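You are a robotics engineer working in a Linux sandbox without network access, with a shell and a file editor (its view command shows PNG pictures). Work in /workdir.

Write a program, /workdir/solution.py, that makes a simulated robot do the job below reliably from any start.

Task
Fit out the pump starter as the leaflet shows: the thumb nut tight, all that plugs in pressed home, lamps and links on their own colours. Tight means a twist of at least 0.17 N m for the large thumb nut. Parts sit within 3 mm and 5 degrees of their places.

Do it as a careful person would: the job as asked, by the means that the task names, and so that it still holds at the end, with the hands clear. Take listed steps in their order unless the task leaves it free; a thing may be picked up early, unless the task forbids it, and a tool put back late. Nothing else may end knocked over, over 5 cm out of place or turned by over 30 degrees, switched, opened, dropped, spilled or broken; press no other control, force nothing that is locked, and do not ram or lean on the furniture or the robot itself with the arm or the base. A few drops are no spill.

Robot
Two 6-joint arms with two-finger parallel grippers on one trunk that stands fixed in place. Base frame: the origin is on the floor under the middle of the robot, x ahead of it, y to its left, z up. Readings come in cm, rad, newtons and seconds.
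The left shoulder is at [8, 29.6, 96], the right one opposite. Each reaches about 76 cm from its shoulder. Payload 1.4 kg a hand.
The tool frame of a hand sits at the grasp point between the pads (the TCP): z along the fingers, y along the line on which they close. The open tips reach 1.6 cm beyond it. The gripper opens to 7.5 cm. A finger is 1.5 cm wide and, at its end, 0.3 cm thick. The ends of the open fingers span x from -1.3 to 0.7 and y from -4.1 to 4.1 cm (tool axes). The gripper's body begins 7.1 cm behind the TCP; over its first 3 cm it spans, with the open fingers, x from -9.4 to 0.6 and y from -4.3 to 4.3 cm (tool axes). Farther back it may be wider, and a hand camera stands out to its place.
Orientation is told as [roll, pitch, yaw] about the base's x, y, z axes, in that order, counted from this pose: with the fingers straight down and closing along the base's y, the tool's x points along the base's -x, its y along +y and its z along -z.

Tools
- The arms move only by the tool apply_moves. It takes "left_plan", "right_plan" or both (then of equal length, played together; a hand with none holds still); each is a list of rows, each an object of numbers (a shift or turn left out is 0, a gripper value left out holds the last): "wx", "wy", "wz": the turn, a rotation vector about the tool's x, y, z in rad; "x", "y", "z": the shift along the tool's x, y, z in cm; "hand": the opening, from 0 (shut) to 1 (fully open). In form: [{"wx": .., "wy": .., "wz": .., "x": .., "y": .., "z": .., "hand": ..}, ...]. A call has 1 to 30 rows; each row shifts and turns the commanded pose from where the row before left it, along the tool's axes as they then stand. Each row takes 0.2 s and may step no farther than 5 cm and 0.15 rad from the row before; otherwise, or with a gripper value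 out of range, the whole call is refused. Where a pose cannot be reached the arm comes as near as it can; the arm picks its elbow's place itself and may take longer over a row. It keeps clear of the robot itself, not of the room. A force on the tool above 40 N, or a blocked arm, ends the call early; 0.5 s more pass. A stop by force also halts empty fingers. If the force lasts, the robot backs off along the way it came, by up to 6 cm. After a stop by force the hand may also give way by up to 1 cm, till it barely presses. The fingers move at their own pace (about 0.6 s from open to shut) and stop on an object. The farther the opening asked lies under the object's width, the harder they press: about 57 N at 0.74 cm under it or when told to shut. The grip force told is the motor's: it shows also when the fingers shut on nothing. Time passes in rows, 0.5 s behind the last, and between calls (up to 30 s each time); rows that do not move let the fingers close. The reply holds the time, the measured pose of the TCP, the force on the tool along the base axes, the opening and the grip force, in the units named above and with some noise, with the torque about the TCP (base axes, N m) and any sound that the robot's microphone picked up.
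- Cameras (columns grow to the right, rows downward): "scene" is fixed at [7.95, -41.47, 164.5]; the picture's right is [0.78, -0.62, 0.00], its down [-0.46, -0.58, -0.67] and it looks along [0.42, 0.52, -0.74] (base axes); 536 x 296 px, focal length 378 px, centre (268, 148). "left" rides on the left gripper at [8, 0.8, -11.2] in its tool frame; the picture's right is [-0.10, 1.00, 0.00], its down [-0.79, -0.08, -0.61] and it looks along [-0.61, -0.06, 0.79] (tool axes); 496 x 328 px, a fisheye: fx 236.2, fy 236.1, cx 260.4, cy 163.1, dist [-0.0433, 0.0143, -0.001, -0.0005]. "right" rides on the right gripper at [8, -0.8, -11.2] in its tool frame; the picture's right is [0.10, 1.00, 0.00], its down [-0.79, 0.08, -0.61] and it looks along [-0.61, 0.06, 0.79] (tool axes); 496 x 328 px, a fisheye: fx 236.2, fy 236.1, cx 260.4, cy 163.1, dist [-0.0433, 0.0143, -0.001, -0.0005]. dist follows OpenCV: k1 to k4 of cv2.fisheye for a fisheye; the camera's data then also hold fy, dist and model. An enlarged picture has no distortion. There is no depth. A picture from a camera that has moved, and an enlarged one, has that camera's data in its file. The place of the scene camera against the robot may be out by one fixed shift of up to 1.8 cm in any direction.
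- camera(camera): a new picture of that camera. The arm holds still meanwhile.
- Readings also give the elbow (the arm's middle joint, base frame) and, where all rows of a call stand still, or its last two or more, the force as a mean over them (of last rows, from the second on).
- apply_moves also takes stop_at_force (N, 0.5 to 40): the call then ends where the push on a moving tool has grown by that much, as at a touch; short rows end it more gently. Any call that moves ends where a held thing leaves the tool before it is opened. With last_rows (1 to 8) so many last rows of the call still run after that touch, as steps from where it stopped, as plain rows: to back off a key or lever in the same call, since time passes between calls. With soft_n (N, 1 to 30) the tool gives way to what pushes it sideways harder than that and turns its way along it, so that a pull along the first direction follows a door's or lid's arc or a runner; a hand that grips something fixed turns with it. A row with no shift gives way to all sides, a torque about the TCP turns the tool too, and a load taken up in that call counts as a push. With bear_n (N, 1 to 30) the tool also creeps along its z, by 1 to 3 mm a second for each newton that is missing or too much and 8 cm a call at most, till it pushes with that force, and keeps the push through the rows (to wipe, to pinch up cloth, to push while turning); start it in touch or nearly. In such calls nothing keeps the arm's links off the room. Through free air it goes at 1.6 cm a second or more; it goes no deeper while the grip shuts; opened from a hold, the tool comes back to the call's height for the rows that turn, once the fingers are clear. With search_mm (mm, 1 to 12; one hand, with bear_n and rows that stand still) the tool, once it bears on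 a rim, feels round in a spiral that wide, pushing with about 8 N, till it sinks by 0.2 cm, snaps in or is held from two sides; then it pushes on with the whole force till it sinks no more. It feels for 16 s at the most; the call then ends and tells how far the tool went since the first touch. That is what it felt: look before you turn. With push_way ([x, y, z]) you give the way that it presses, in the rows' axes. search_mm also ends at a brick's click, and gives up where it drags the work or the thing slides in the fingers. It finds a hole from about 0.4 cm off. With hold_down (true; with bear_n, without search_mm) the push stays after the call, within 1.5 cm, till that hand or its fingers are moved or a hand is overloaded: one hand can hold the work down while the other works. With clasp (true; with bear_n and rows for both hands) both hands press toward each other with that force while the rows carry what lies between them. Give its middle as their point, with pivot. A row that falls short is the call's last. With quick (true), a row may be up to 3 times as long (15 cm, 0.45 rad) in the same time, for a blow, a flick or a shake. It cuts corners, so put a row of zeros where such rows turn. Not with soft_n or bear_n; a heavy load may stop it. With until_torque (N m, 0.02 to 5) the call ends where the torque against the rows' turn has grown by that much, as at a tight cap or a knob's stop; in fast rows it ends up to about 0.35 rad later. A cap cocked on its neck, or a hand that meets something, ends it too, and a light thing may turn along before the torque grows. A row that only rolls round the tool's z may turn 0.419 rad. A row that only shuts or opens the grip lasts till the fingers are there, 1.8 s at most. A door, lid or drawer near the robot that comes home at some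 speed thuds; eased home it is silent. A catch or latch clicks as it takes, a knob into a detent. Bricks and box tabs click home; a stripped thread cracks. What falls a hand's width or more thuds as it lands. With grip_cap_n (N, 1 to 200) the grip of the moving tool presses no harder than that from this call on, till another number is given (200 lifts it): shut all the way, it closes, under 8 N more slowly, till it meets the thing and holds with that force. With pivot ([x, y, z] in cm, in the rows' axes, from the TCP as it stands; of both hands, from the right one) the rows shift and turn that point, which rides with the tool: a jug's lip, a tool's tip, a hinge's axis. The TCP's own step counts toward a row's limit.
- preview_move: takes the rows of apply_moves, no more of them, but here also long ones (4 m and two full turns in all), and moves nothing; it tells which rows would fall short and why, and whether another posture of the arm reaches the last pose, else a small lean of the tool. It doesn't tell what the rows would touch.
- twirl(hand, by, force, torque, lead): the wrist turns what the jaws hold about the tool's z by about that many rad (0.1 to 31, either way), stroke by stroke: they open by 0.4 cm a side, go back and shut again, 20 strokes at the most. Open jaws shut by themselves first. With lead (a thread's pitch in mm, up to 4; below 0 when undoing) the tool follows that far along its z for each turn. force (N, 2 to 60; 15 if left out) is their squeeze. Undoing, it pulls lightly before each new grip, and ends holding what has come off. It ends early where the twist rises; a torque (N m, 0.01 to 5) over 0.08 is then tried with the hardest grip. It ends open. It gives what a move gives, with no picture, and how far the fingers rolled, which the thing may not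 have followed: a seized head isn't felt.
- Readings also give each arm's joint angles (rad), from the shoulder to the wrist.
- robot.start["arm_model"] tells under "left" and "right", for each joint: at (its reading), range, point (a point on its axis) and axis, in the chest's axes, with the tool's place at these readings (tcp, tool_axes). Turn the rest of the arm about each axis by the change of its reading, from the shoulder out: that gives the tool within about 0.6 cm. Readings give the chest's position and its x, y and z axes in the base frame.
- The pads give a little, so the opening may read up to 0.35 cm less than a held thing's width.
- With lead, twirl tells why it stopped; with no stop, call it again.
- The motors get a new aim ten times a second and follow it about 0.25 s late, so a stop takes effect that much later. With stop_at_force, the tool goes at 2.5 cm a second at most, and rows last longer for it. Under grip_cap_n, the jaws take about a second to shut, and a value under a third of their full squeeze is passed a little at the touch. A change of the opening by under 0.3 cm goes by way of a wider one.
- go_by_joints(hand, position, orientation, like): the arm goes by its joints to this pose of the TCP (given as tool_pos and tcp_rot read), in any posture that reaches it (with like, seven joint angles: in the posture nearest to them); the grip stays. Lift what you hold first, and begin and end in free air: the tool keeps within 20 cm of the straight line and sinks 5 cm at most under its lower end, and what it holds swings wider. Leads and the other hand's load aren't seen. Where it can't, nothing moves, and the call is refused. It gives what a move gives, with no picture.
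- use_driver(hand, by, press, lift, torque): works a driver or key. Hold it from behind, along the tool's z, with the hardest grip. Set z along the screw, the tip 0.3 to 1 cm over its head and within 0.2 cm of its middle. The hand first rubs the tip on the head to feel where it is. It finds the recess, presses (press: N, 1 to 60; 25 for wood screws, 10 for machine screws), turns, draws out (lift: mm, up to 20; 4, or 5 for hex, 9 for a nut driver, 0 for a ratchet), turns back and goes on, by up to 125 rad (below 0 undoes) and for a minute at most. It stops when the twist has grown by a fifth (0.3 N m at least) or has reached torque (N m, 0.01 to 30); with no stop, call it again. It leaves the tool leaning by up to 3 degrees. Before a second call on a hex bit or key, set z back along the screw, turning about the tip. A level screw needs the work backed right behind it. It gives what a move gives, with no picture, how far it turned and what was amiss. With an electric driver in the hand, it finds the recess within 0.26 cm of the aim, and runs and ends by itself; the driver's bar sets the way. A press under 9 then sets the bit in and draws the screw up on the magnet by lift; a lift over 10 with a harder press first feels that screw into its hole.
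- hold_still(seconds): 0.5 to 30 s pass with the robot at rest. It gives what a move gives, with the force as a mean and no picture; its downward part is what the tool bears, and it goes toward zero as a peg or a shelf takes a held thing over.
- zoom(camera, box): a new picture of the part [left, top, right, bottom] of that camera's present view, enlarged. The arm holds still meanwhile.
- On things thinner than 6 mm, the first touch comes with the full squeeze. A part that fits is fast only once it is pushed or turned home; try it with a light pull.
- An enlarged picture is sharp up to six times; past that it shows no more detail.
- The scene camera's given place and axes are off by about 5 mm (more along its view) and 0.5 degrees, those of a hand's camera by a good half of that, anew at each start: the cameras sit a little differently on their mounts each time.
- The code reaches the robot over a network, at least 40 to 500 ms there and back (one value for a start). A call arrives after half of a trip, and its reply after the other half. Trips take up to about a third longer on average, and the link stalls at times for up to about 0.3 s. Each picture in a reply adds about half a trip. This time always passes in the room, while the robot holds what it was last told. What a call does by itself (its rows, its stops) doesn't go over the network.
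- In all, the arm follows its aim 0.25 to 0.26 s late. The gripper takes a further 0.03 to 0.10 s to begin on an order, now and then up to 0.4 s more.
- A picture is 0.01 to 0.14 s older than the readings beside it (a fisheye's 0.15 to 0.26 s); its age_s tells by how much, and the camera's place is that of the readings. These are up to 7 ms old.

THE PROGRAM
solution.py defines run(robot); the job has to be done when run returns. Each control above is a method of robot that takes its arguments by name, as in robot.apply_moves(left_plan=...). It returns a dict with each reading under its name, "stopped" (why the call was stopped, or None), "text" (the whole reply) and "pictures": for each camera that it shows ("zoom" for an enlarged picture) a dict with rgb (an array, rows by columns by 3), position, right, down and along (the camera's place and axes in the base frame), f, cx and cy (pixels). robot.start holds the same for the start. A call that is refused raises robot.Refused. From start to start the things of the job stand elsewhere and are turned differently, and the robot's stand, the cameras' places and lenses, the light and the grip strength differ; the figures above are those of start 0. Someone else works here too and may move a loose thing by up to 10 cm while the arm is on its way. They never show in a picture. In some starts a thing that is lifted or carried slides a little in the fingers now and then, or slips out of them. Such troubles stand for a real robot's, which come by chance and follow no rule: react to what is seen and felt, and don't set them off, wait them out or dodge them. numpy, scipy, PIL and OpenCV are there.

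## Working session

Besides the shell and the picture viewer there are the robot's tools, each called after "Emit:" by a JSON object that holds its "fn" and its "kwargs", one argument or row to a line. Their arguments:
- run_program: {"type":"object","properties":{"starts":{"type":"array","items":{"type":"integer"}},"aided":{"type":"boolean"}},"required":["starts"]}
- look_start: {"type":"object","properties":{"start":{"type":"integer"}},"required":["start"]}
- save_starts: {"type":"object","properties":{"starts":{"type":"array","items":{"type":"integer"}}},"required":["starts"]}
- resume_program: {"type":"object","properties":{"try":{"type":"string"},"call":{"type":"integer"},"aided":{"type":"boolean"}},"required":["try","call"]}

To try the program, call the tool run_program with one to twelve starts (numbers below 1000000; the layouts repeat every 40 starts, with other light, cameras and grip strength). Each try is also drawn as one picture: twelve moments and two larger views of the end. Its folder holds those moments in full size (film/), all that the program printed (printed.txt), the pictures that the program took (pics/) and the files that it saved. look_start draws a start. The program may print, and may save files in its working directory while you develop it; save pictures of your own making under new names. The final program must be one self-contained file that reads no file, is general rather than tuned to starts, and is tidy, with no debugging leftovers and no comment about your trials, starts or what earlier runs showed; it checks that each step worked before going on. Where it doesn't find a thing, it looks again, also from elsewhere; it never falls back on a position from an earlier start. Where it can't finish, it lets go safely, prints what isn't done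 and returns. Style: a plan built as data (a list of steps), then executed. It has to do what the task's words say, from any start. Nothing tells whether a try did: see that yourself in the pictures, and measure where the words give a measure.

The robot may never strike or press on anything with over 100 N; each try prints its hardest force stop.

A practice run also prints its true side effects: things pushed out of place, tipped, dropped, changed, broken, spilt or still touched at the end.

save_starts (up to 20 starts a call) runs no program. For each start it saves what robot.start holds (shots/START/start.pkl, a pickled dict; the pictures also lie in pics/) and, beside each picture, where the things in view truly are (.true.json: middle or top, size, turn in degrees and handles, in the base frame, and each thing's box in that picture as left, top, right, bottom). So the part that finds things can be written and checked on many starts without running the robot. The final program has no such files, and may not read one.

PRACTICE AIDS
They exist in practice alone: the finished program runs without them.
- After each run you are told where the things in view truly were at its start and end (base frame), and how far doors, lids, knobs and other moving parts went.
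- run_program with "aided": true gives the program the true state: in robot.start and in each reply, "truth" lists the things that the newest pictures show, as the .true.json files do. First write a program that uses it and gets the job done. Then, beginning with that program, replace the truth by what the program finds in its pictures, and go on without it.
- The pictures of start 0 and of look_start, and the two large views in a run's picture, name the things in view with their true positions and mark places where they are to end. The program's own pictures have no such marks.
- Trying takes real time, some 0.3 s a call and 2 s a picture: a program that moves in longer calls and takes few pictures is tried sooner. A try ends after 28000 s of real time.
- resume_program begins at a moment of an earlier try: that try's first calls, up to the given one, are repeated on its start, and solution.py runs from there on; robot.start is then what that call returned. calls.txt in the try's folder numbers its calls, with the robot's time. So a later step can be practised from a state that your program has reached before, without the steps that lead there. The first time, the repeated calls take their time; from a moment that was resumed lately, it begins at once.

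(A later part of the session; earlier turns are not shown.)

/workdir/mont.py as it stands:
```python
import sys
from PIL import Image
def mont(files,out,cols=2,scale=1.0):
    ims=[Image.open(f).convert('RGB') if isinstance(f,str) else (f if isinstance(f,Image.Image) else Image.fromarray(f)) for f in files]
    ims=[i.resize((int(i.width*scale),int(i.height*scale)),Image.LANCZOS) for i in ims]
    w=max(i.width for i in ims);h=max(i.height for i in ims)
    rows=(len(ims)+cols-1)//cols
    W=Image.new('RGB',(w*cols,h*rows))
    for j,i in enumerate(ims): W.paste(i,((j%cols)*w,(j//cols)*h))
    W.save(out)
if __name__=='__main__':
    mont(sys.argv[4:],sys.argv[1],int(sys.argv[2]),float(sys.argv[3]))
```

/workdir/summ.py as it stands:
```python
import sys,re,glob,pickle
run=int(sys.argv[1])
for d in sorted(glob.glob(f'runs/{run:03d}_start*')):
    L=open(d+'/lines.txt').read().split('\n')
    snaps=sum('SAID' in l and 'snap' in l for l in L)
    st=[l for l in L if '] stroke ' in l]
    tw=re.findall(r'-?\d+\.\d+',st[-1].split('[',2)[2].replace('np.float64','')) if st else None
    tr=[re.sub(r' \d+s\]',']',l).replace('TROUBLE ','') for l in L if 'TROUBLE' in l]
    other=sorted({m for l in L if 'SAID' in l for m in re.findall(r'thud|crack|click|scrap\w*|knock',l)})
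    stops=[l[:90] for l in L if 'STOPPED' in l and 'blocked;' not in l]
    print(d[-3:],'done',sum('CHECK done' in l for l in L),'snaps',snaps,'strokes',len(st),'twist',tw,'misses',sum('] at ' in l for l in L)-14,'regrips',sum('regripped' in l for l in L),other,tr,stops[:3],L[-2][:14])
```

Emit:
{"fn": "run_program", "kwargs": {
  "starts": [336,337,338,339,340,341,342,343]
}}

```text
start 336: the program ran to its end; ended at 1615 s after 1339 calls; force stops 0; side effects: none; picture: runs/037_start336/film.png
truly, at the start (base frame, cm): start capacitor middle [59.3, 32.4, 77.6], turned -101.0 degrees; run capacitor middle [67.4, 30.7, 77.6], turned -97.0 degrees; capacitor strap middle [67.5, -12.6, 76.0], turned -82.0 degrees; fuse carrier middle [47.9, 27.3, 76.5], turned -75.0 degrees; plug-in relay middle [40.3, 25.2, 76.7], turned -75.0 degrees; fuse carrier middle [49.4, 21.9, 76.5], turned -75.0 degrees; plug-in relay middle [41.8, 19.8, 76.7], turned -75.0 degrees; red pilot lamp middle [49.7, -13.3, 76.3], turned -126.0 degrees; red link plug middle [42.1, -13.6, 76.2], turned -126.0 degrees; yellow pilot lamp middle [47.1, -16.9, 76.3], turned -126.0 degrees; yellow link plug middle [47.5, -6.1, 76.2], turned -126.0 degrees; green pilot lamp middle [52.3, -9.7, 76.3], turned -126.0 degrees; blue link plug middle [44.8, -9.8, 76.2], turned -126.0 degrees; large thumb nut middle [60.9, -5.3, 74.7], turned -102.0 degrees; fuse block middle [45.1, 23.6, 74.7], turned -75.0 degrees; lamp block middle [47.3, -11.6, 74.7], turned -126.0 degrees
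truly, at the end (base frame, cm): start capacitor middle [65.1, 15.8, 78.8], turned -158.0 degrees; run capacitor middle [65.1, 9.4, 78.8], turned -91.0 degrees; capacitor strap middle [65.1, 12.6, 82.1], turned -89.0 degrees; fuse carrier middle [64.2, -0.6, 77.5], turned -90.0 degrees; plug-in relay middle [58.8, 16.4, 77.7], turned -90.0 degrees; fuse carrier middle [64.3, 3.8, 77.5], turned -90.0 degrees; plug-in relay middle [58.9, 11.2, 77.7], turned -90.0 degrees; red pilot lamp middle [58.3, 6.4, 77.3], turned -89.0 degrees; red link plug middle [54.6, 14.2, 77.2], turned -90.0 degrees; yellow pilot lamp middle [58.3, 2.5, 77.3], turned -160.0 degrees; yellow link plug middle [54.6, 9.0, 77.2], turned -90.0 degrees; green pilot lamp middle [58.3, -1.4, 77.3], turned -120.0 degrees; blue link plug middle [54.6, 3.8, 77.2], turned -90.0 degrees; large thumb nut middle [65.1, 12.6, 83.1], turned 165.0 degrees; brown mailer left front ear middle [41.8, -39.5, 74.1], turned to -0.0 degrees (shut 90.0, open 0.0); fuse block middle [45.2, 23.6, 74.7], turned -75.0 degrees
truly, parts that move: brown mailer left front ear turns from 90 (shut) to 0 (open) degrees: -0 at the start, -0 to -0 on the way, -0 at the end; brown mailer left inner wall turns from 90 (shut) to 0 (open) degrees: 0 at the start, 0 to 0 on the way, 0 at the end

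start 337: the program ran to its end; ended at 1966 s after 1439 calls; force stops 1, the hardest at 40 N; side effects: none; picture: runs/037_start337/film.png
truly, at the start (base frame, cm): start capacitor middle [56.8, 35.7, 77.6], turned -107.0 degrees; run capacitor middle [69.3, 27.7, 77.6], turned -98.0 degrees; capacitor strap middle [71.0, -10.4, 76.0], turned -82.0 degrees; fuse carrier middle [48.6, 20.1, 76.5], turned -94.0 degrees; plug-in relay middle [40.8, 20.7, 76.7], turned -94.0 degrees; fuse carrier middle [48.2, 14.5, 76.5], turned -94.0 degrees; plug-in relay middle [40.4, 15.1, 76.7], turned -94.0 degrees; red pilot lamp middle [51.5, -16.4, 76.3], turned -98.0 degrees; red link plug middle [44.9, -20.1, 76.2], turned -98.0 degrees; yellow pilot lamp middle [50.8, -20.8, 76.3], turned -98.0 degrees; yellow link plug middle [46.2, -11.0, 76.2], turned -98.0 degrees; green pilot lamp middle [52.1, -12.0, 76.3], turned -98.0 degrees; blue link plug middle [45.5, -15.6, 76.2], turned -98.0 degrees; large thumb nut middle [63.0, -16.2, 74.7], turned -103.0 degrees; brown mailer left front ear middle [41.8, -39.5, 74.1], turned to -0.0 degrees (shut 90.0, open 0.0); fuse block middle [44.8, 17.6, 74.7], turned -94.0 degrees
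truly, at the end (base frame, cm): start capacitor middle [65.1, 15.8, 78.8], turned -150.0 degrees; run capacitor middle [65.1, 9.4, 78.8], turned 170.0 degrees; capacitor strap middle [65.1, 12.6, 82.1], turned -88.0 degrees; fuse carrier middle [64.2, -0.6, 77.6], turned -90.0 degrees; plug-in relay middle [58.9, 16.4, 77.7], turned -90.0 degrees; fuse carrier middle [64.3, 3.8, 77.5], turned -90.0 degrees; plug-in relay middle [58.9, 11.2, 77.7], turned -90.0 degrees; red pilot lamp middle [58.4, 6.4, 77.3], turned -59.0 degrees; red link plug middle [54.6, 14.3, 77.2], turned -90.0 degrees; yellow pilot lamp middle [58.3, 2.6, 77.3], turned -129.0 degrees; yellow link plug middle [54.6, 9.0, 77.2], turned -90.0 degrees; green pilot lamp middle [58.3, -1.4, 77.3], turned -111.0 degrees; blue link plug middle [54.6, 3.8, 77.2], turned -90.0 degrees; large thumb nut middle [65.1, 12.6, 83.1], turned -82.0 degrees; brown mailer left front ear middle [41.8, -39.5, 74.1], turned to -0.0 degrees (shut 90.0, open 0.0); fuse block middle [44.9, 17.5, 74.7], turned -94.0 degrees
truly, parts that move: brown mailer left front ear turns from 90 (shut) to 0 (open) degrees: -0 at the start, -0 to -0 on the way, -0 at the end; brown mailer left inner wall turns from 90 (shut) to 0 (open) degrees: 0 at the start, 0 to 0 on the way, 0 at the end
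thumb nut: the fingers did not close on it

start 338: the program ran to its end; ended at 1780 s after 1249 calls; force stops 0; side effects: none; picture: runs/037_start338/film.png
truly, at the start (base frame, cm): start capacitor middle [65.7, 37.7, 77.6], turned -102.0 degrees; run capacitor middle [65.7, 30.9, 77.6], turned -86.0 degrees; capacitor strap middle [67.0, -13.9, 76.0], turned -116.0 degrees; fuse carrier middle [56.5, 31.1, 76.5], turned -92.0 degrees; plug-in relay middle [48.7, 31.3, 76.7], turned -92.0 degrees; fuse carrier middle [56.3, 25.5, 76.5], turned -92.0 degrees; plug-in relay middle [48.5, 25.7, 76.7], turned -92.0 degrees; red pilot lamp middle [49.2, -16.9, 76.3], turned -71.0 degrees; red link plug middle [45.1, -23.2, 76.2], turned -71.0 degrees; yellow pilot lamp middle [50.7, -21.0, 76.3], turned -71.0 degrees; yellow link plug middle [42.1, -14.5, 76.2], turned -71.0 degrees; green pilot lamp middle [47.8, -12.7, 76.3], turned -71.0 degrees; blue link plug middle [43.6, -18.9, 76.2], turned -71.0 degrees; large thumb nut middle [56.8, -11.0, 74.7], turned -93.0 degrees; lamp block middle [46.4, -17.9, 74.7], turned -71.0 degrees; fuse block middle [52.8, 28.4, 74.7], turned -92.0 degrees
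truly, at the end (base frame, cm): start capacitor middle [65.1, 15.8, 78.8], turned 178.0 degrees; run capacitor middle [65.2, 9.4, 78.8], turned -69.0 degrees; capacitor strap middle [65.1, 12.6, 82.1], turned -88.0 degrees; fuse carrier middle [64.3, -0.6, 77.5], turned -90.0 degrees; plug-in relay middle [58.9, 16.4, 77.7], turned -90.0 degrees; fuse carrier middle [64.3, 3.8, 77.5], turned -90.0 degrees; plug-in relay middle [58.8, 11.2, 77.8], turned -90.0 degrees; red pilot lamp middle [58.3, 6.4, 77.3], turned -90.0 degrees; red link plug middle [54.6, 14.2, 77.2], turned -90.0 degrees; yellow pilot lamp middle [58.3, 2.5, 77.3], turned -27.0 degrees; yellow link plug middle [54.6, 9.0, 77.2], turned -90.0 degrees; green pilot lamp middle [58.3, -1.4, 77.3], turned -33.0 degrees; blue link plug middle [54.6, 3.8, 77.2], turned -90.0 degrees; large thumb nut middle [65.1, 12.6, 83.1], turned -85.0 degrees; brown mailer left front ear middle [41.8, -39.5, 74.1], turned to -0.0 degrees (shut 90.0, open 0.0); lamp block middle [46.7, -17.9, 74.7], turned -71.0 degrees
truly, parts that move: brown mailer left front ear turns from 90 (shut) to 0 (open) degrees: -0 at the start, -0 to -0 on the way, -0 at the end; brown mailer left inner wall turns from 90 (shut) to 0 (open) degrees: 0 at the start, 0 to 0 on the way, 0 at the end
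red lamp: the fingers do not get round it

start 339: the program ran to its end; ended at 1729 s after 1416 calls; force stops 0; side effects: none; picture: runs/037_start339/film.png
truly, at the start (base frame, cm): start capacitor middle [64.4, 34.7, 77.6], turned -98.0 degrees; run capacitor middle [60.5, 24.6, 77.6], turned -104.0 degrees; capacitor strap middle [66.2, -10.0, 76.0], turned -108.0 degrees; fuse carrier middle [50.2, 34.3, 76.5], turned -106.0 degrees; plug-in relay middle [42.7, 36.4, 76.7], turned -106.0 degrees; fuse carrier middle [48.7, 28.9, 76.5], turned -106.0 degrees; plug-in relay middle [41.2, 31.0, 76.7], turned -106.0 degrees; red pilot lamp middle [49.8, -7.2, 76.3], turned -86.0 degrees; red link plug middle [44.1, -12.2, 76.2], turned -86.0 degrees; yellow pilot lamp middle [50.1, -11.6, 76.3], turned -86.0 degrees; yellow link plug middle [43.5, -3.0, 76.2], turned -86.0 degrees; green pilot lamp middle [49.5, -2.8, 76.3], turned -86.0 degrees; blue link plug middle [43.8, -7.6, 76.2], turned -86.0 degrees; large thumb nut middle [56.8, -10.4, 74.7], turned -105.0 degrees; brown mailer left front ear middle [41.8, -39.5, 74.1], turned to -0.0 degrees (shut 90.0, open 0.0); brown mailer front wall middle [41.7, -51.0, 74.1], turned to 0.0 degrees (shut 90.0, open 0.0)
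truly, at the end (base frame, cm): start capacitor middle [65.1, 15.8, 78.8], turned -135.0 degrees; run capacitor middle [65.1, 9.4, 78.8], turned -91.0 degrees; capacitor strap middle [65.1, 12.6, 82.1], turned -88.0 degrees; fuse carrier middle [64.3, -0.6, 77.5], turned -90.0 degrees; plug-in relay middle [58.9, 16.4, 77.7], turned -90.0 degrees; fuse carrier middle [64.3, 3.8, 77.5], turned -90.0 degrees; plug-in relay middle [58.9, 11.2, 77.7], turned -90.0 degrees; red pilot lamp middle [58.3, 6.4, 77.4], turned -60.0 degrees; red link plug middle [54.6, 14.2, 77.2], turned -90.0 degrees; yellow pilot lamp middle [58.3, 2.5, 77.3], turned -121.0 degrees; yellow link plug middle [54.6, 9.0, 77.2], turned -90.0 degrees; green pilot lamp middle [58.3, -1.4, 77.3], turned -91.0 degrees; blue link plug middle [54.6, 3.8, 77.2], turned -90.0 degrees; large thumb nut middle [65.1, 12.6, 83.1], turned -67.0 degrees; fuse block middle [46.0, 32.5, 74.7], turned -106.0 degrees; brown mailer left front ear middle [41.8, -39.5, 74.1], turned to -0.0 degrees (shut 90.0, open 0.0)
truly, parts that move: brown mailer left front ear turns from 90 (shut) to 0 (open) degrees: -0 at the start, -0 to -0 on the way, -0 at the end; brown mailer front wall turns from 90 (shut) to 0 (open) degrees: 0 at the start, 0 to 0 on the way, 0 at the end; brown mailer left inner wall turns from 90 (shut) to 0 (open) degrees: 0 at the start, 0 to 0 on the way, 0 at the end
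strap: the fingers did not close on it

start 340: the program ran to its end; ended at 2203 s after 1740 calls; force stops 0; side effects: none; picture: runs/037_start340/film.png
truly, at the start (base frame, cm): start capacitor middle [63.1, 36.0, 77.6], turned -100.0 degrees; run capacitor middle [69.8, 21.1, 77.6], turned -92.0 degrees; capacitor strap middle [70.9, -15.0, 76.0], turned -65.0 degrees; fuse carrier middle [50.4, 28.7, 76.5], turned -53.0 degrees; plug-in relay middle [44.2, 24.0, 76.7], turned -53.0 degrees; fuse carrier middle [53.8, 24.2, 76.5], turned -53.0 degrees; plug-in relay middle [47.5, 19.5, 76.7], turned -53.0 degrees; red pilot lamp middle [46.6, -5.4, 76.3], turned -73.0 degrees; red link plug middle [42.2, -11.6, 76.2], turned -73.0 degrees; yellow pilot lamp middle [47.9, -9.6, 76.3], turned -73.0 degrees; yellow link plug middle [39.5, -2.8, 76.2], turned -73.0 degrees; green pilot lamp middle [45.2, -1.2, 76.3], turned -73.0 degrees; blue link plug middle [40.8, -7.2, 76.2], turned -73.0 degrees; large thumb nut middle [57.9, -14.5, 74.7], turned -64.0 degrees; brown mailer left front ear middle [41.8, -39.5, 74.1], turned to -0.0 degrees (shut 90.0, open 0.0); brown mailer front wall middle [41.7, -51.0, 74.1], turned to 0.0 degrees (shut 90.0, open 0.0)
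truly, at the end (base frame, cm): start capacitor middle [65.1, 15.8, 78.8], turned -151.0 degrees; run capacitor middle [65.1, 9.4, 78.8], turned -142.0 degrees; capacitor strap middle [65.1, 12.6, 82.1], turned -88.0 degrees; fuse carrier middle [64.3, -0.6, 77.5], turned -90.0 degrees; plug-in relay middle [58.9, 16.4, 77.7], turned 90.0 degrees; fuse carrier middle [64.3, 3.8, 77.5], turned -90.0 degrees; plug-in relay middle [58.9, 11.2, 77.7], turned -90.0 degrees; red pilot lamp middle [58.3, 6.4, 77.3], turned -50.0 degrees; red link plug middle [54.6, 14.2, 77.2], turned -90.0 degrees; yellow pilot lamp middle [58.3, 2.5, 77.3], turned -62.0 degrees; yellow link plug middle [54.6, 9.0, 77.2], turned -90.0 degrees; green pilot lamp middle [58.3, -1.4, 77.3], turned -98.0 degrees; blue link plug middle [54.6, 3.8, 77.2], turned -90.0 degrees; large thumb nut middle [65.1, 12.6, 83.1], turned -45.0 degrees; brown mailer left front ear middle [41.8, -39.5, 74.1], turned to -0.0 degrees (shut 90.0, open 0.0); brown mailer left inner wall middle [50.5, -31.6, 74.1], turned to 0.0 degrees (shut 90.0, open 0.0)
truly, parts that move: brown mailer left front ear turns from 90 (shut) to 0 (open) degrees: -0 at the start, -0 to -0 on the way, -0 at the end; brown mailer front wall turns from 90 (shut) to 0 (open) degrees: 0 at the start, 0 to 0 on the way, 0 at the end; brown mailer left inner wall turns from 90 (shut) to 0 (open) degrees: 0 at the start, 0 to 0 on the way, 0 at the end
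thumb nut: the fingers did not close on it
first fuse carrier: it has slipped from its hold
first fuse carrier: it does not stay in one place

start 341: the program ran to its end; ended at 2428 s after 1996 calls; force stops 0; side effects: none; picture: runs/037_start341/film.png
truly, at the start (base frame, cm): start capacitor middle [65.8, 32.8, 77.6], turned -107.0 degrees; run capacitor middle [66.4, 23.7, 77.6], turned -87.0 degrees; capacitor strap middle [65.8, -15.1, 76.0], turned -77.0 degrees; fuse carrier middle [55.7, 34.5, 76.5], turned -109.0 degrees; plug-in relay middle [48.3, 37.0, 76.7], turned -109.0 degrees; fuse carrier middle [53.9, 29.2, 76.5], turned -109.0 degrees; plug-in relay middle [46.5, 31.7, 76.7], turned -109.0 degrees; red pilot lamp middle [47.0, -7.7, 76.3], turned -99.0 degrees; red link plug middle [40.3, -11.3, 76.2], turned -99.0 degrees; yellow pilot lamp middle [46.3, -12.1, 76.3], turned -99.0 degrees; yellow link plug middle [41.8, -2.2, 76.2], turned -99.0 degrees; green pilot lamp middle [47.7, -3.4, 76.3], turned -99.0 degrees; blue link plug middle [41.0, -6.8, 76.2], turned -99.0 degrees; large thumb nut middle [69.9, -4.9, 74.7], turned -61.0 degrees; lamp block middle [44.0, -7.2, 74.7], turned -99.0 degrees; fuse block middle [51.4, 33.0, 74.7], turned -109.0 degrees
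truly, at the end (base frame, cm): start capacitor middle [65.1, 15.8, 78.8], turned 166.0 degrees; run capacitor middle [65.1, 9.4, 78.8], turned -119.0 degrees; capacitor strap middle [65.1, 12.6, 82.1], turned -89.0 degrees; fuse carrier middle [64.3, -0.6, 77.5], turned -90.0 degrees; plug-in relay middle [58.9, 16.4, 77.7], turned -90.0 degrees; fuse carrier middle [64.3, 3.8, 77.5], turned -90.0 degrees; plug-in relay middle [58.9, 11.2, 77.7], turned -90.0 degrees; red pilot lamp middle [58.3, 6.4, 77.3], turned -68.0 degrees; red link plug middle [54.6, 14.2, 77.2], turned -90.0 degrees; yellow pilot lamp middle [58.3, 2.5, 77.3], turned -69.0 degrees; yellow link plug middle [54.6, 9.0, 77.2], turned -90.0 degrees; green pilot lamp middle [58.3, -1.4, 77.3], turned -99.0 degrees; blue link plug middle [54.6, 3.8, 77.1], turned -90.0 degrees; large thumb nut middle [65.1, 12.6, 83.1], turned -2.0 degrees; brown mailer left front ear middle [41.8, -39.5, 74.1], turned to -0.0 degrees (shut 90.0, open 0.0); brown mailer left inner wall middle [50.5, -31.6, 74.1], turned to 0.0 degrees (shut 90.0, open 0.0)
truly, parts that move: brown mailer left front ear turns from 90 (shut) to 0 (open) degrees: -0 at the start, -0 to -0 on the way, -0 at the end; brown mailer left inner wall turns from 90 (shut) to 0 (open) degrees: 0 at the start, 0 to 0 on the way, 0 at the end
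first fuse carrier: it does not go into its place
first fuse carrier: it does not go into its place

start 342: the program ran to its end; ended at 1824 s after 1590 calls; force stops 1, the hardest at 40 N; side effects: none; picture: runs/037_start342/film.png
truly, at the start (base frame, cm): start capacitor middle [67.0, 37.6, 77.6], turned -76.0 degrees; run capacitor middle [56.7, 22.9, 77.6], turned -84.0 degrees; capacitor strap middle [67.9, -17.1, 76.0], turned -94.0 degrees; fuse carrier middle [53.2, 35.6, 76.5], turned -94.0 degrees; plug-in relay middle [45.4, 36.2, 76.7], turned -94.0 degrees; fuse carrier middle [52.7, 30.0, 76.5], turned -94.0 degrees; plug-in relay middle [45.0, 30.6, 76.7], turned -94.0 degrees; red pilot lamp middle [46.2, -3.6, 76.3], turned -83.0 degrees; red link plug middle [40.7, -8.9, 76.2], turned -83.0 degrees; yellow pilot lamp middle [46.7, -8.0, 76.3], turned -83.0 degrees; yellow link plug middle [39.7, 0.3, 76.2], turned -83.0 degrees; green pilot lamp middle [45.7, 0.7, 76.3], turned -83.0 degrees; blue link plug middle [40.2, -4.3, 76.2], turned -83.0 degrees; large thumb nut middle [56.4, -5.6, 74.7], turned -93.0 degrees; lamp block middle [43.2, -4.0, 74.7], turned -83.0 degrees; fuse block middle [49.4, 33.1, 74.7], turned -94.0 degrees
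truly, at the end (base frame, cm): start capacitor middle [65.1, 15.8, 78.8], turned -53.0 degrees; run capacitor middle [65.1, 9.4, 78.8], turned 172.0 degrees; capacitor strap middle [65.1, 12.6, 82.1], turned -88.0 degrees; fuse carrier middle [64.3, -0.6, 77.5], turned -90.0 degrees; plug-in relay middle [58.9, 16.4, 77.7], turned -90.0 degrees; fuse carrier middle [64.3, 3.8, 77.5], turned -90.0 degrees; plug-in relay middle [58.8, 11.2, 77.8], turned -90.0 degrees; red pilot lamp middle [58.3, 6.4, 77.3], turned -50.0 degrees; red link plug middle [54.6, 14.2, 77.2], turned -90.0 degrees; yellow pilot lamp middle [58.3, 2.5, 77.3], turned -70.0 degrees; yellow link plug middle [54.6, 9.0, 77.2], turned -90.0 degrees; green pilot lamp middle [58.3, -1.4, 77.3], turned -86.0 degrees; blue link plug middle [54.6, 3.8, 77.2], turned -90.0 degrees; large thumb nut middle [65.1, 12.6, 83.1], turned -57.0 degrees; brown mailer left front ear middle [41.8, -39.5, 74.1], turned to -0.0 degrees (shut 90.0, open 0.0); brown mailer left inner wall middle [50.5, -31.6, 74.1], turned to 0.0 degrees (shut 90.0, open 0.0)
truly, parts that move: brown mailer left front ear turns from 90 (shut) to 0 (open) degrees: -0 at the start, -0 to -0 on the way, -0 at the end; brown mailer left inner wall turns from 90 (shut) to 0 (open) degrees: 0 at the start, 0 to 0 on the way, 0 at the end
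start capacitor: the hand was stopped on its way

start 343: the program ran to its end; ended at 1812 s after 1446 calls; force stops 0; side effects: none; picture: runs/037_start343/film.png
truly, at the start (base frame, cm): start capacitor middle [71.6, 24.6, 77.6], turned -100.0 degrees; run capacitor middle [62.8, 28.9, 77.6], turned -105.0 degrees; capacitor strap middle [69.9, -15.2, 76.0], turned -83.0 degrees; fuse carrier middle [54.2, 32.9, 76.5], turned -119.0 degrees; plug-in relay middle [47.4, 36.7, 76.7], turned -119.0 degrees; fuse carrier middle [51.4, 28.0, 76.5], turned -119.0 degrees; plug-in relay middle [44.6, 31.8, 76.7], turned -119.0 degrees; red pilot lamp middle [46.9, -13.4, 76.3], turned -111.0 degrees; red link plug middle [39.6, -15.6, 76.2], turned -111.0 degrees; yellow pilot lamp middle [45.3, -17.5, 76.3], turned -111.0 degrees; yellow link plug middle [42.9, -7.0, 76.2], turned -111.0 degrees; green pilot lamp middle [48.4, -9.3, 76.3], turned -111.0 degrees; blue link plug middle [41.2, -11.3, 76.2], turned -111.0 degrees; large thumb nut middle [63.3, -16.6, 74.7], turned -53.0 degrees; brown mailer left front ear middle [41.8, -39.5, 74.1], turned to -0.0 degrees (shut 90.0, open 0.0); brown mailer front wall middle [41.7, -51.0, 74.1], turned to 0.0 degrees (shut 90.0, open 0.0)
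truly, at the end (base frame, cm): start capacitor middle [65.1, 15.8, 78.8], turned -143.0 degrees; run capacitor middle [65.1, 9.4, 78.8], turned -174.0 degrees; capacitor strap middle [65.1, 12.6, 82.1], turned -89.0 degrees; fuse carrier middle [64.3, -0.6, 77.5], turned -90.0 degrees; plug-in relay middle [58.9, 16.4, 77.7], turned -90.0 degrees; fuse carrier middle [64.3, 3.8, 77.5], turned -90.0 degrees; plug-in relay middle [58.9, 11.2, 77.7], turned -90.0 degrees; red pilot lamp middle [58.3, 6.4, 77.3], turned -69.0 degrees; red link plug middle [54.6, 14.2, 77.2], turned -90.0 degrees; yellow pilot lamp middle [58.3, 2.5, 77.3], turned -100.0 degrees; yellow link plug middle [54.6, 9.0, 77.2], turned -90.0 degrees; green pilot lamp middle [58.3, -1.4, 77.3], turned -80.0 degrees; blue link plug middle [54.6, 3.8, 77.2], turned -90.0 degrees; large thumb nut middle [65.1, 12.6, 83.1], turned -97.0 degrees; brown mailer left front ear middle [41.8, -39.5, 74.1], turned to -0.0 degrees (shut 90.0, open 0.0); fuse block middle [49.6, 32.1, 74.7], turned -118.0 degrees
truly, parts that move: brown mailer left front ear turns from 90 (shut) to 0 (open) degrees: -0 at the start, -0 to -0 on the way, -0 at the end; brown mailer front wall turns from 90 (shut) to 0 (open) degrees: 0 at the start, 0 to 0 on the way, 0 at the end; brown mailer left inner wall turns from 90 (shut) to 0 (open) degrees: 0 at the start, 0 to 0 on the way, 0 at the end
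```

```bash
cd /workdir && python summ.py 37
```

```text
336 done 16 snaps 10 strokes 25 twist ['0.5', '0.54', '0.54'] misses 2 regrips 0 [] [] [] [1338 1653s] p
337 done 16 snaps 10 strokes 24 twist ['0.13', '0.5', '0.59'] misses 3 regrips 0 [] ['[392] thumb nut the fingers did not close on it'] ['[1005 1371s] STOPPED stopped in row 2 (left hand): the force on the tool passed its limit '] [1438 1907s] p
338 done 16 snaps 10 strokes 27 twist ['0.34', '0.43', '0.35'] misses 0 regrips 0 [] ['[1023] red lamp the fingers do not get round it'] ['[571 867s] STOPPED stopped in row 6 (left hand): the held thing left the tool; the command'] [1248 1792s] p
339 done 16 snaps 10 strokes 24 twist ['0.12', '0.36', '0.41'] misses 2 regrips 0 [] ['[255] strap the fingers did not close on it'] [] [1415 1782s] p
340 done 16 snaps 10 strokes 39 twist ['0.39', '0.55', '0.36'] misses 3 regrips 0 [] ['[400] thumb nut the fingers did not close on it', '[956] first fuse carrier it has slipped from its hold', '[1014] first fuse carrier it does not stay in one place'] ['[728 957s] STOPPED stopped in row 6 (left hand): the held thing left the tool; the command', '[737 968s] STOPPED stopped in row 6 (left hand): the held thing left the tool; the command', '[747 987s] STOPPED stopped in row 6 (left hand): the held thing left the tool; the command'] [1739 2419s] p
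341 done 16 snaps 10 strokes 25 twist ['0.61', '0.37', '0.43'] misses 21 regrips 1 [] ['[1087] first fuse carrier it does not go into its place', '[1364] first fuse carrier it does not go into its place'] [] [1995 2467s] p
342 done 16 snaps 10 strokes 25 twist ['0.45', '0.54', '0.35'] misses 11 regrips 1 [] ['[128] start capacitor the hand was stopped on its way'] ['[128 217s] STOPPED stopped in row 10 (left hand): the held thing left the tool; the comman', '[1001 1297s] STOPPED stopped in row 1 (left hand): the force on the tool passed its limit '] [1589 1923s] p
343 done 16 snaps 10 strokes 28 twist ['0.41', '0.65', '0.34'] misses 2 regrips 0 [] [] [] [1445 1882s] p
```

```bash
cd /workdir; W=150 ./L 37 340 'TROUBLE|done|identified|taking|STOPPED|SAID|make way|measure .*relay|placing|CHECK' | awk -F'[][]' '$2>=930 && $2<=1400' | head -90
```

```text
[933] taking first fuse carrier 2.665 left 1 1.0 [53.831 22.886 78.726 -.679 2.275 .281]
[956] TROUBLE first fuse carrier it has slipped from its hold
[956] CHECK trouble 956
[963] identified first fuse carrier .682 [77.3 17.6 75.6] [.07 -.29 .95]
[964] identified first fuse carrier .62 [51.3 26. 78.8] [-.39 -.39 -.83]
[965] identified first fuse carrier .673 [78.6 17.6 75.2] [.03 -.29 .96]
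[966] identified first fuse carrier .35 [51.6 26.3 78.7] [-.65 -.57 -.5]
[971] identified first fuse carrier .93 [53.1 24.2 77.] [-.53 .83 -.17]
[971] measure first relay .51 18 False [.013 -.001 .003 . .001 .015]
[971] measure second relay .48 19 False [.005 -.001 .006 .003 . .002]
[975] identified second relay .831 [44.4 23.7 76.5] [-.04 -. 1.]
[975] taking first fuse carrier 16.124 left 23 .1 [52.004 25.791 78.299 1.039 1.888 -.598]
[982] taking first fuse carrier 16.123 left 23 .1 [52.036 25.801 78.299 1.035 1.89 -.596]
[1014] TROUBLE first fuse carrier it does not stay in one place
[1014] CHECK trouble 1014
[1027] identified first fuse carrier .927 [53. 24.2 77.] [-.53 .83 -.17]
[1027] measure first relay .68 27 True [.187 .198 .004 .083 -.052 .026]
[1027] measure second relay .74 25 True [.659 .07 -.527 .001 -.055 .046]
[1027] taking first fuse carrier 15.84 left 23 .1 [52.008 25.808 78.299 1.035 1.89 -.596]
[1032] identified first fuse carrier .506 [53. 24.2 77.] [-.53 .83 -.17]
[1032] taking first fuse carrier 16.122 left 25 .1 [52.01 25.837 78.299 1.03 1.892 -.593]
[1050] CHECK held 1050
[1050] placing False 7.588 25
[1081] identified first fuse carrier 1.046 [39.3 14.6 75.2] [. . 1.]
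[1081] CHECK laid 1081
[1081] taking first fuse carrier 1.867 left 1 1.0 [38.632 15.237 78.151 .89 2.125 -.415]
[1086] identified first fuse carrier .921 [39.4 14.4 75.2] [.01 .01 1.]
[1086] taking first fuse carrier 1.857 left 1 1.0 [38.78 15.036 78.131 .883 2.133 -.424]
[1105] CHECK held 1105
[1105] placing True .896 1
[1120] STOPPED stopped in row 4 (left hand): the arm was blocked; the commanded pose is now the measured one
[1120] SAID ['stopped in row 4 (left hand): the arm was blocked; the commanded pose is now the measured one']
[1121] STOPPED stopped in row 14 (left hand): the arm was blocked; the commanded pose is now the measured one
[1121] SAID ['stopped in row 14 (left hand): the arm was blocked; the commanded pose is now the measured one']
[1122] STOPPED stopped in row 17 (left hand): the arm was blocked; the commanded pose is now the measured one
[1122] SAID ['heard: snap', 'stopped in row 17 (left hand): the arm was blocked; the commanded pose is now the measured one']
[1132] CHECK done 1132
[1132] taking second fuse carrier 3.331 left 1 1.0 [50.495 27.616 78.571 -.617 2.112 .321]
[1136] taking second fuse carrier 3.329 left 1 1.0 [50.464 27.717 78.571 -.625 2.11 .325]
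[1159] CHECK held 1159
[1159] placing True 1.616 1
[1190] STOPPED stopped in row 4 (left hand): the arm was blocked; the commanded pose is now the measured one
[1190] SAID ['stopped in row 4 (left hand): the arm was blocked; the commanded pose is now the measured one']
[1210] STOPPED stopped in row 4 (left hand): the arm was blocked; the commanded pose is now the measured one
[1210] SAID ['stopped in row 4 (left hand): the arm was blocked; the commanded pose is now the measured one']
[1211] STOPPED stopped in row 14 (left hand): the arm was blocked; the commanded pose is now the measured one
[1211] SAID ['heard: snap', 'stopped in row 14 (left hand): the arm was blocked; the commanded pose is now the measured one']
[1221] CHECK done 1221
[1221] taking first relay .733 left 1 1.0 [47.634 19.005 78.538 -.736 2.442 .285]
[1225] measure first relay .72 39 False [-.012 .041 .012 -.005 -. -.006]
[1225] taking first relay .73 left 1 1.0 [47.553 18.795 78.538 -.755 2.437 .291]
[1230] measure first relay .75 86 False [-.06 -.036 .012 -.015 -.007 -.006]
[1233] measure first relay .68 83 False [-.063 -.078 -.006 -.014 -.008 -.007]
[1245] CHECK held 1245
[1245] placing True .367 1
[1261] SAID ['heard: snap']
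[1273] measure first relay .94 90 False [.002 -.003 .007 .009 -.018 -.001]
[1273] CHECK done 1273
[1278] identified second relay .713 [44.9 23.8 75.5] [.03 -.05 1.]
[1278] taking second relay 2.033 left 36 1.0 [44.908 23.656 78.44 1.468 2.747 -.016]
[1283] identified second relay .925 [44.8 23.7 75.5] [.03 -.05 1.]
[1283] taking second relay 2.032 left 37 1.0 [44.813 23.585 78.44 1.488 2.737 -.016]
[1287] measure second relay .9 73 False [.043 -.073 -.007 -.002 .003 -.016]
[1291] measure second relay .94 77 False [.018 .003 .001 .001 .002 .015]
[1301] CHECK held 1301
[1301] placing False 2.022 37
[1329] identified second relay .867 [39.2 12.5 75.1] [.09 .07 .99]
[1329] CHECK laid 1329
[1329] taking second relay .519 left 1 1.0 [39.259 12.925 77.975 1.021 2.574 -.376]
[1334] identified second relay .984 [39.3 12.6 75.2] [. .01 1.]
[1334] taking second relay .52 left 1 1.0 [39.116 12.814 78.111 1.05 2.519 -.245]
[1352] CHECK held 1352
[1352] placing True .34 1
[1384] SAID ['heard: snap']
[1393] measure second relay .99 93 False [-.01 -.001 .015 .002 -.013 -.003]
[1393] CHECK done 1393
[1393] taking green lamp .844 right 1 1.0 [44.024 -2.181 78.101 -1.181 2.287 .372]
[1398] taking green lamp .844 right 1 1.0 [44.081 -2.233 78.101 -1.184 2.286 .373]
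```

```bash
cd /workdir && W=150 ./L 37 340 . | awk -F'[][]' '$2>=945 && $2<=957' | head -20; W=150 ./L 37 340 'relay' | awk -F'[][]' '($2>=971 && $2<=976) || ($2>=1276 && $2<=1284)|| ($2>=1329 && $2<=1334)' | head -70; cd runs/037_start340; python ../../mont.py ../../v/a.png 4 0.62 $(ls fit_0971_second* fit_0975_astray* fit_1027_second* fit_1278_astray* fit_1283_astray* fit_1287_second* fit_1329_astray* fit_1334_astray*)
```

```text
[953] settled [-.104 .017 -.167 .001 .008 -.]
[954] closed 1.52 1.61 50.1 [.05 -.024 .051 -.001 -.003 -.]
[956] lifted [-.117 .048 2.776 .002 .002 -.]
[956] 
[956] TROUBLE first fuse carrier it has slipped from its hold
[956] CHECK trouble 956
[971] measure first relay .51 18 False [.013 -.001 .003 . .001 .015]
[971] measure second relay .48 19 False [.005 -.001 .006 .003 . .002]
[975] astray second relay .84 46 .0 [44.4 23.7 76.5] [-. -. 1.] [-. . 1.]
[975] astray second relay .67 37 .0 [44.3 23.7 76.6] [. . 1.] [. . 1.]
[975] astray second relay .33 27 1.1 [44.1 23.7 80.2] [.1 . -1.] [-.1 -. -1.]
[975] astray second relay .32 26 1.3 [44.2 23.7 80.4] [. . -1.] [-. -. -1.]
[975] astray second relay .36 37 1.2 [44.4 23.7 80.3] [. -. -1.] [. . -1.]
[975] astray second relay .35 36 1.3 [44.2 23.7 80.4] [. . -1.] [. . -1.]
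[975] astray second relay .73 56 .0 [44.5 23.7 76.1] [-. -. 1.] [. -. 1.]
[975] astray second relay .77 59 .0 [44.4 23.7 76.5] [-. -. 1.] [. -. 1.]
[975] identified second relay .831 [44.4 23.7 76.5] [-.04 -. 1.]
[1278] astray second relay .61 71 .0 [44.9 23.8 75.7] [-. -. 1.] [-. -. 1.]
[1278] astray second relay .64 67 .0 [45. 23.8 75.9] [-.1 -. 1.] [-.1 .1 1.]
[1278] astray second relay .68 80 .0 [44.9 23.9 76.1] [-.1 -. 1.] [.1 -. 1.]
[1278] astray second relay .39 47 .0 [44.7 24. 76.6] [. . 1.] [. . 1.]
[1278] astray second relay .54 64 .1 [46.1 21.9 77.2] [-.6 .8 .] [. -1. .]
[1278] astray second relay .55 65 .0 [46.2 21.9 77.1] [-.6 .8 -.] [. -1. -.]
[1278] astray second relay .57 67 .1 [46.1 22. 77.3] [-.6 .8 .] [-. 1. .]
[1278] astray second relay .55 63 .0 [46.2 21.9 77.1] [-.6 .8 -.] [. 1. -.]
[1278] astray second relay .25 28 .0 [46.5 22. 76.6] [-.6 .8 -.1] [1. . -.1]
[1278] astray second relay .29 33 .0 [46.5 22.1 76.8] [-.6 .8 -.] [1. . -.]
[1278] astray second relay .38 57 .2 [43.9 25.3 77.4] [.6 -.8 -.1] [. 1. -.1]
[1278] astray second relay .34 50 .0 [44. 25.2 77.1] [.6 -.8 -.] [. 1. -.]
[1278] astray second relay .35 38 .0 [46. 22.2 77.6] [-.5 .8 -.3] [.2 -.9 -.3]
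[1278] astray second relay .34 52 .0 [43.9 25.3 77.2] [.6 -.8 .] [-. -1. .]
[1278] astray second relay .35 53 .0 [44. 25.2 77.1] [.6 -.8 -.] [. -1. -.]
[1278] astray second relay .61 65 .0 [44.9 23.7 75.8] [-. . 1.] [. -. 1.]
[1278] astray second relay .38 46 .0 [44.7 24. 76.6] [. . 1.] [. . 1.]
[1278] astray second relay .26 30 .0 [47. 25. 76.8] [-.8 -.6 -.] [1. -. -.]
[1278] astray second relay .28 33 .0 [47. 25. 76.8] [-.8 -.6 -.] [1. . -.]
[1278] astray second relay .27 43 .0 [46.3 21.8 76.4] [-.5 .8 -.1] [-1. -.2 -.1]
[1278] astray second relay .18 30 .0 [46.4 22. 76.8] [-.6 .8 -.] [-1. . -.]
[1278] astray second relay .68 73 .0 [44.9 23.8 75.5] [. -.1 1.] [-. -.1 1.]
[1278] astray second relay .62 64 .0 [45. 23.9 75.9] [-.1 -. 1.] [-.1 .1 1.]
[1278] astray second relay .3 51 .6 [45. 23.4 79.8] [-.1 .2 -1.] [-. .2 -1.]
[1278] astray second relay .27 47 .3 [45. 23.6 79.4] [-. .1 -1.] [-. .1 -1.]
[1278] astray second relay .29 50 .3 [44.9 23.6 79.4] [. .1 -1.] [. -. -1.]
[1278] astray second relay .29 51 .3 [45. 23.6 79.4] [-. .1 -1.] [. -.1 -1.]
[1278] astray second relay .65 74 .0 [45. 23.8 75.4] [. -.1 1.] [. .1 1.]
[1278] astray second relay .62 71 .0 [44.9 23.8 75.5] [. -.1 1.] [. .1 1.]
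[1278] identified second relay .713 [44.9 23.8 75.5] [.03 -.05 1.]
[1278] taking second relay 2.033 left 36 1.0 [44.908 23.656 78.44 1.468 2.747 -.016]
[1283] astray second relay .77 85 .0 [44.8 23.7 75.3] [.1 -.1 1.] [-. -.1 1.]
[1283] astray second relay .87 96 .0 [44.8 23.7 75.5] [. -.1 1.] [-. -.1 1.]
[1283] astray second relay .32 57 .3 [45. 23.2 79.5] [-.1 .2 -1.] [-. .2 -1.]
[1283] astray second relay .24 38 .3 [44.9 23.5 79.4] [-. .1 -1.] [-. .1 -1.]
[1283] astray second relay .32 58 .4 [45. 23.2 79.5] [-.1 .2 -1.] [. -.2 -1.]
[1283] astray second relay .24 39 .3 [44.9 23.5 79.4] [-. .1 -1.] [. -.1 -1.]
[1283] astray second relay .78 86 .0 [44.8 23.7 75.3] [.1 -.1 1.] [. .1 1.]
[1283] astray second relay .88 96 .0 [44.8 23.7 75.5] [. -.1 1.] [. .1 1.]
[1283] identified second relay .925 [44.8 23.7 75.5] [.03 -.05 1.]
[1283] taking second relay 2.032 left 37 1.0 [44.813 23.585 78.44 1.488 2.737 -.016]
[1329] astray second relay .83 91 .1 [39.2 12.5 75.1] [.1 .1 1.] [-. -.1 1.]
[1329] astray second relay .75 81 .0 [39.2 12.5 75.2] [. . 1.] [. . 1.]
[1329] astray second relay .24 39 1.4 [39.4 12.7 79.2] [-. -. -1.] [. . -1.]
[1329] astray second relay .25 41 1.3 [39.5 12.8 79.] [-.1 -.1 -1.] [-. .1 -1.]
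[1329] astray second relay .24 40 1.5 [39.4 12.6 79.2] [-. -. -1.] [. -. -1.]
[1329] astray second relay .25 40 1.3 [39.5 12.8 79.] [-.1 -.1 -1.] [. -.1 -1.]
[1329] astray second relay .8 89 .1 [39.2 12.5 75.1] [.1 .1 1.] [. .1 1.]
[1329] astray second relay .79 88 .1 [39.2 12.5 75.1] [.1 .1 1.] [. .1 1.]
[1329] identified second relay .867 [39.2 12.5 75.1] [.09 .07 .99]
[1329] taking second relay .519 left 1 1.0 [39.259 12.925 77.975 1.021 2.574 -.376]
[1334] astray second relay .9 143 .0 [39.3 12.6 75.2] [. . 1.] [. -. 1.]
[1334] astray second relay .62 96 .1 [39.1 12.4 75.1] [.1 .1 1.] [-. -.1 1.]
[1334] astray second relay .41 79 1.4 [39.3 12.6 79.1] [-. . -1.] [-. . -1.]
[1334] astray second relay .41 79 1.5 [39.3 12.6 79.2] [-. -. -1.] [. . -1.]
[1334] astray second relay .28 44 1.4 [39.4 12.5 79.1] [-. . -1.] [. . -1.]
[1334] astray second relay .24 35 1.5 [39.3 12.6 79.2] [-. -. -1.] [-. -. -1.]
[1334] astray second relay .81 92 .0 [39.3 12.6 75.2] [. -. 1.] [. . 1.]
[1334] astray second relay .81 91 .0 [39.3 12.6 75.2] [. . 1.] [-. . 1.]
```

View /workdir/v/a.png

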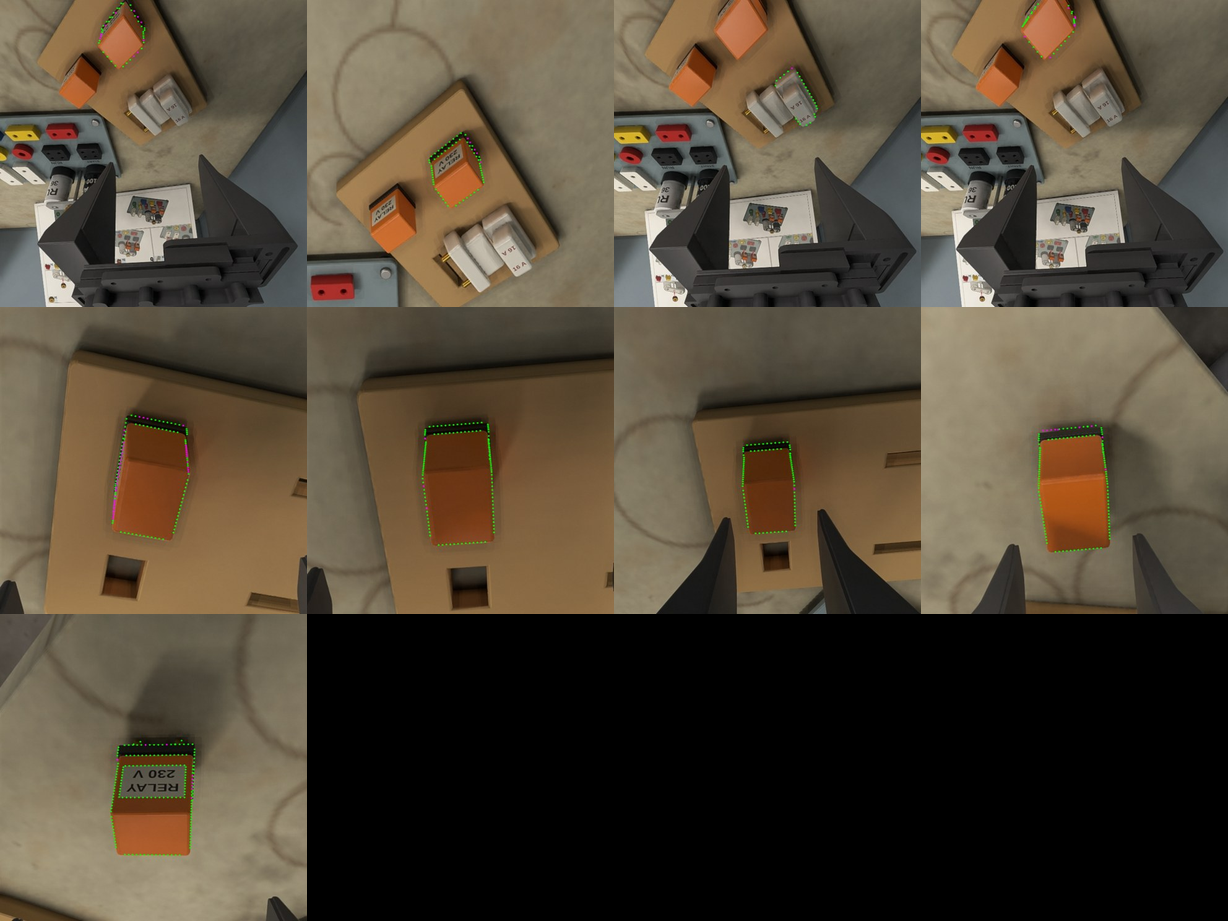

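```bash
cd /workdir && ls && ls src && wc -l src/* && cp -r src src_032 && ls runs | tail -5 && ls runs/037_* | head -20
```

```text
L
V.py
board_poses.pkl
build.py
bundle.pkl
bundle.py
colfit.py
devlib.py
devpre.py
dims.json
dv.py
e1.py
e10.py
e11.py
e12.py
e13.py
e14.py
e15.py
e16.py
e17.py
e18.py
e2.py
e3.py
e4.py
e5.py
e6.py
e7.py
e8.py
e9.py
ed.py
err.pkl
fingfit.py
kin.py
lint.py
models.py
mont.py
o1.txt
o2.txt
old
p0.txt
p1.txt
pics
plot.py
replay.py
resnap.py
rl.py
runs
shots
solution.py
src
src_020
src_022
src_023
src_025
src_029
src_031
start0
summ.py
t1.py
t10.py
t11.py
t12.py
t13.py
t14.py
t15.py
t16.py
t17.py
t18.py
t19.py
t2.py
t20.py
t21.py
t22.py
t23.py
t24.py
t25.py
t26.py
t27.py
t28.py
t29.py
t3.py
t30.py
t31.py
t32.py
t33.py
t34.py
t35.py
t36.py
t37.py
t38.py
t4.py
t5.py
t6.py
t7.py
t8.py
t9.py
t_arm.py
t_block.py
t_err.py
t_find.py
t_log.py
t_mem.py
t_off.py
t_plan.py
t_plan2.py
t_plan3.py
t_plan4.py
t_plan5.py
t_stiff.py
t_stiff2.py
t_strap.py
t_tab.py
v
x0.py
x1.py
x2.py
x3.py
x4.py
a_geom.py
a_mat.py
b_solid.py
c_kit.py
d_vision.py
e_arm.py
f_hand.py
g_bench.py
h_plan.py
i_job.py
j_run.py
   134 src/a_geom.py
    35 src/a_mat.py
   110 src/b_solid.py
   190 src/c_kit.py
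   351 src/d_vision.py
   147 src/e_arm.py
   171 src/f_hand.py
   333 src/g_bench.py
   361 src/h_plan.py
   663 src/i_job.py
    35 src/j_run.py
  2530 total
037_start339
037_start340
037_start341
037_start342
037_start343
runs/037_start336:
calls.txt
colours.pkl
film
film.png
fit_0011_board.jpg
fit_0011_fuse_block.jpg
fit_0011_run_capacitor.jpg
fit_0011_start_capacitor.jpg
fit_0011_strap_rest.jpg
fit_0011_thumb_nut.jpg
fit_0022_board.jpg
fit_0022_lamp_block.jpg
fit_0022_run_capacitor.jpg
fit_0022_strap_rest.jpg
fit_0022_thumb_nut.jpg
fit_0026_board.jpg
fit_0026_fuse_block.jpg
fit_0026_run_capacitor.jpg
fit_0026_start_capacitor.jpg
```

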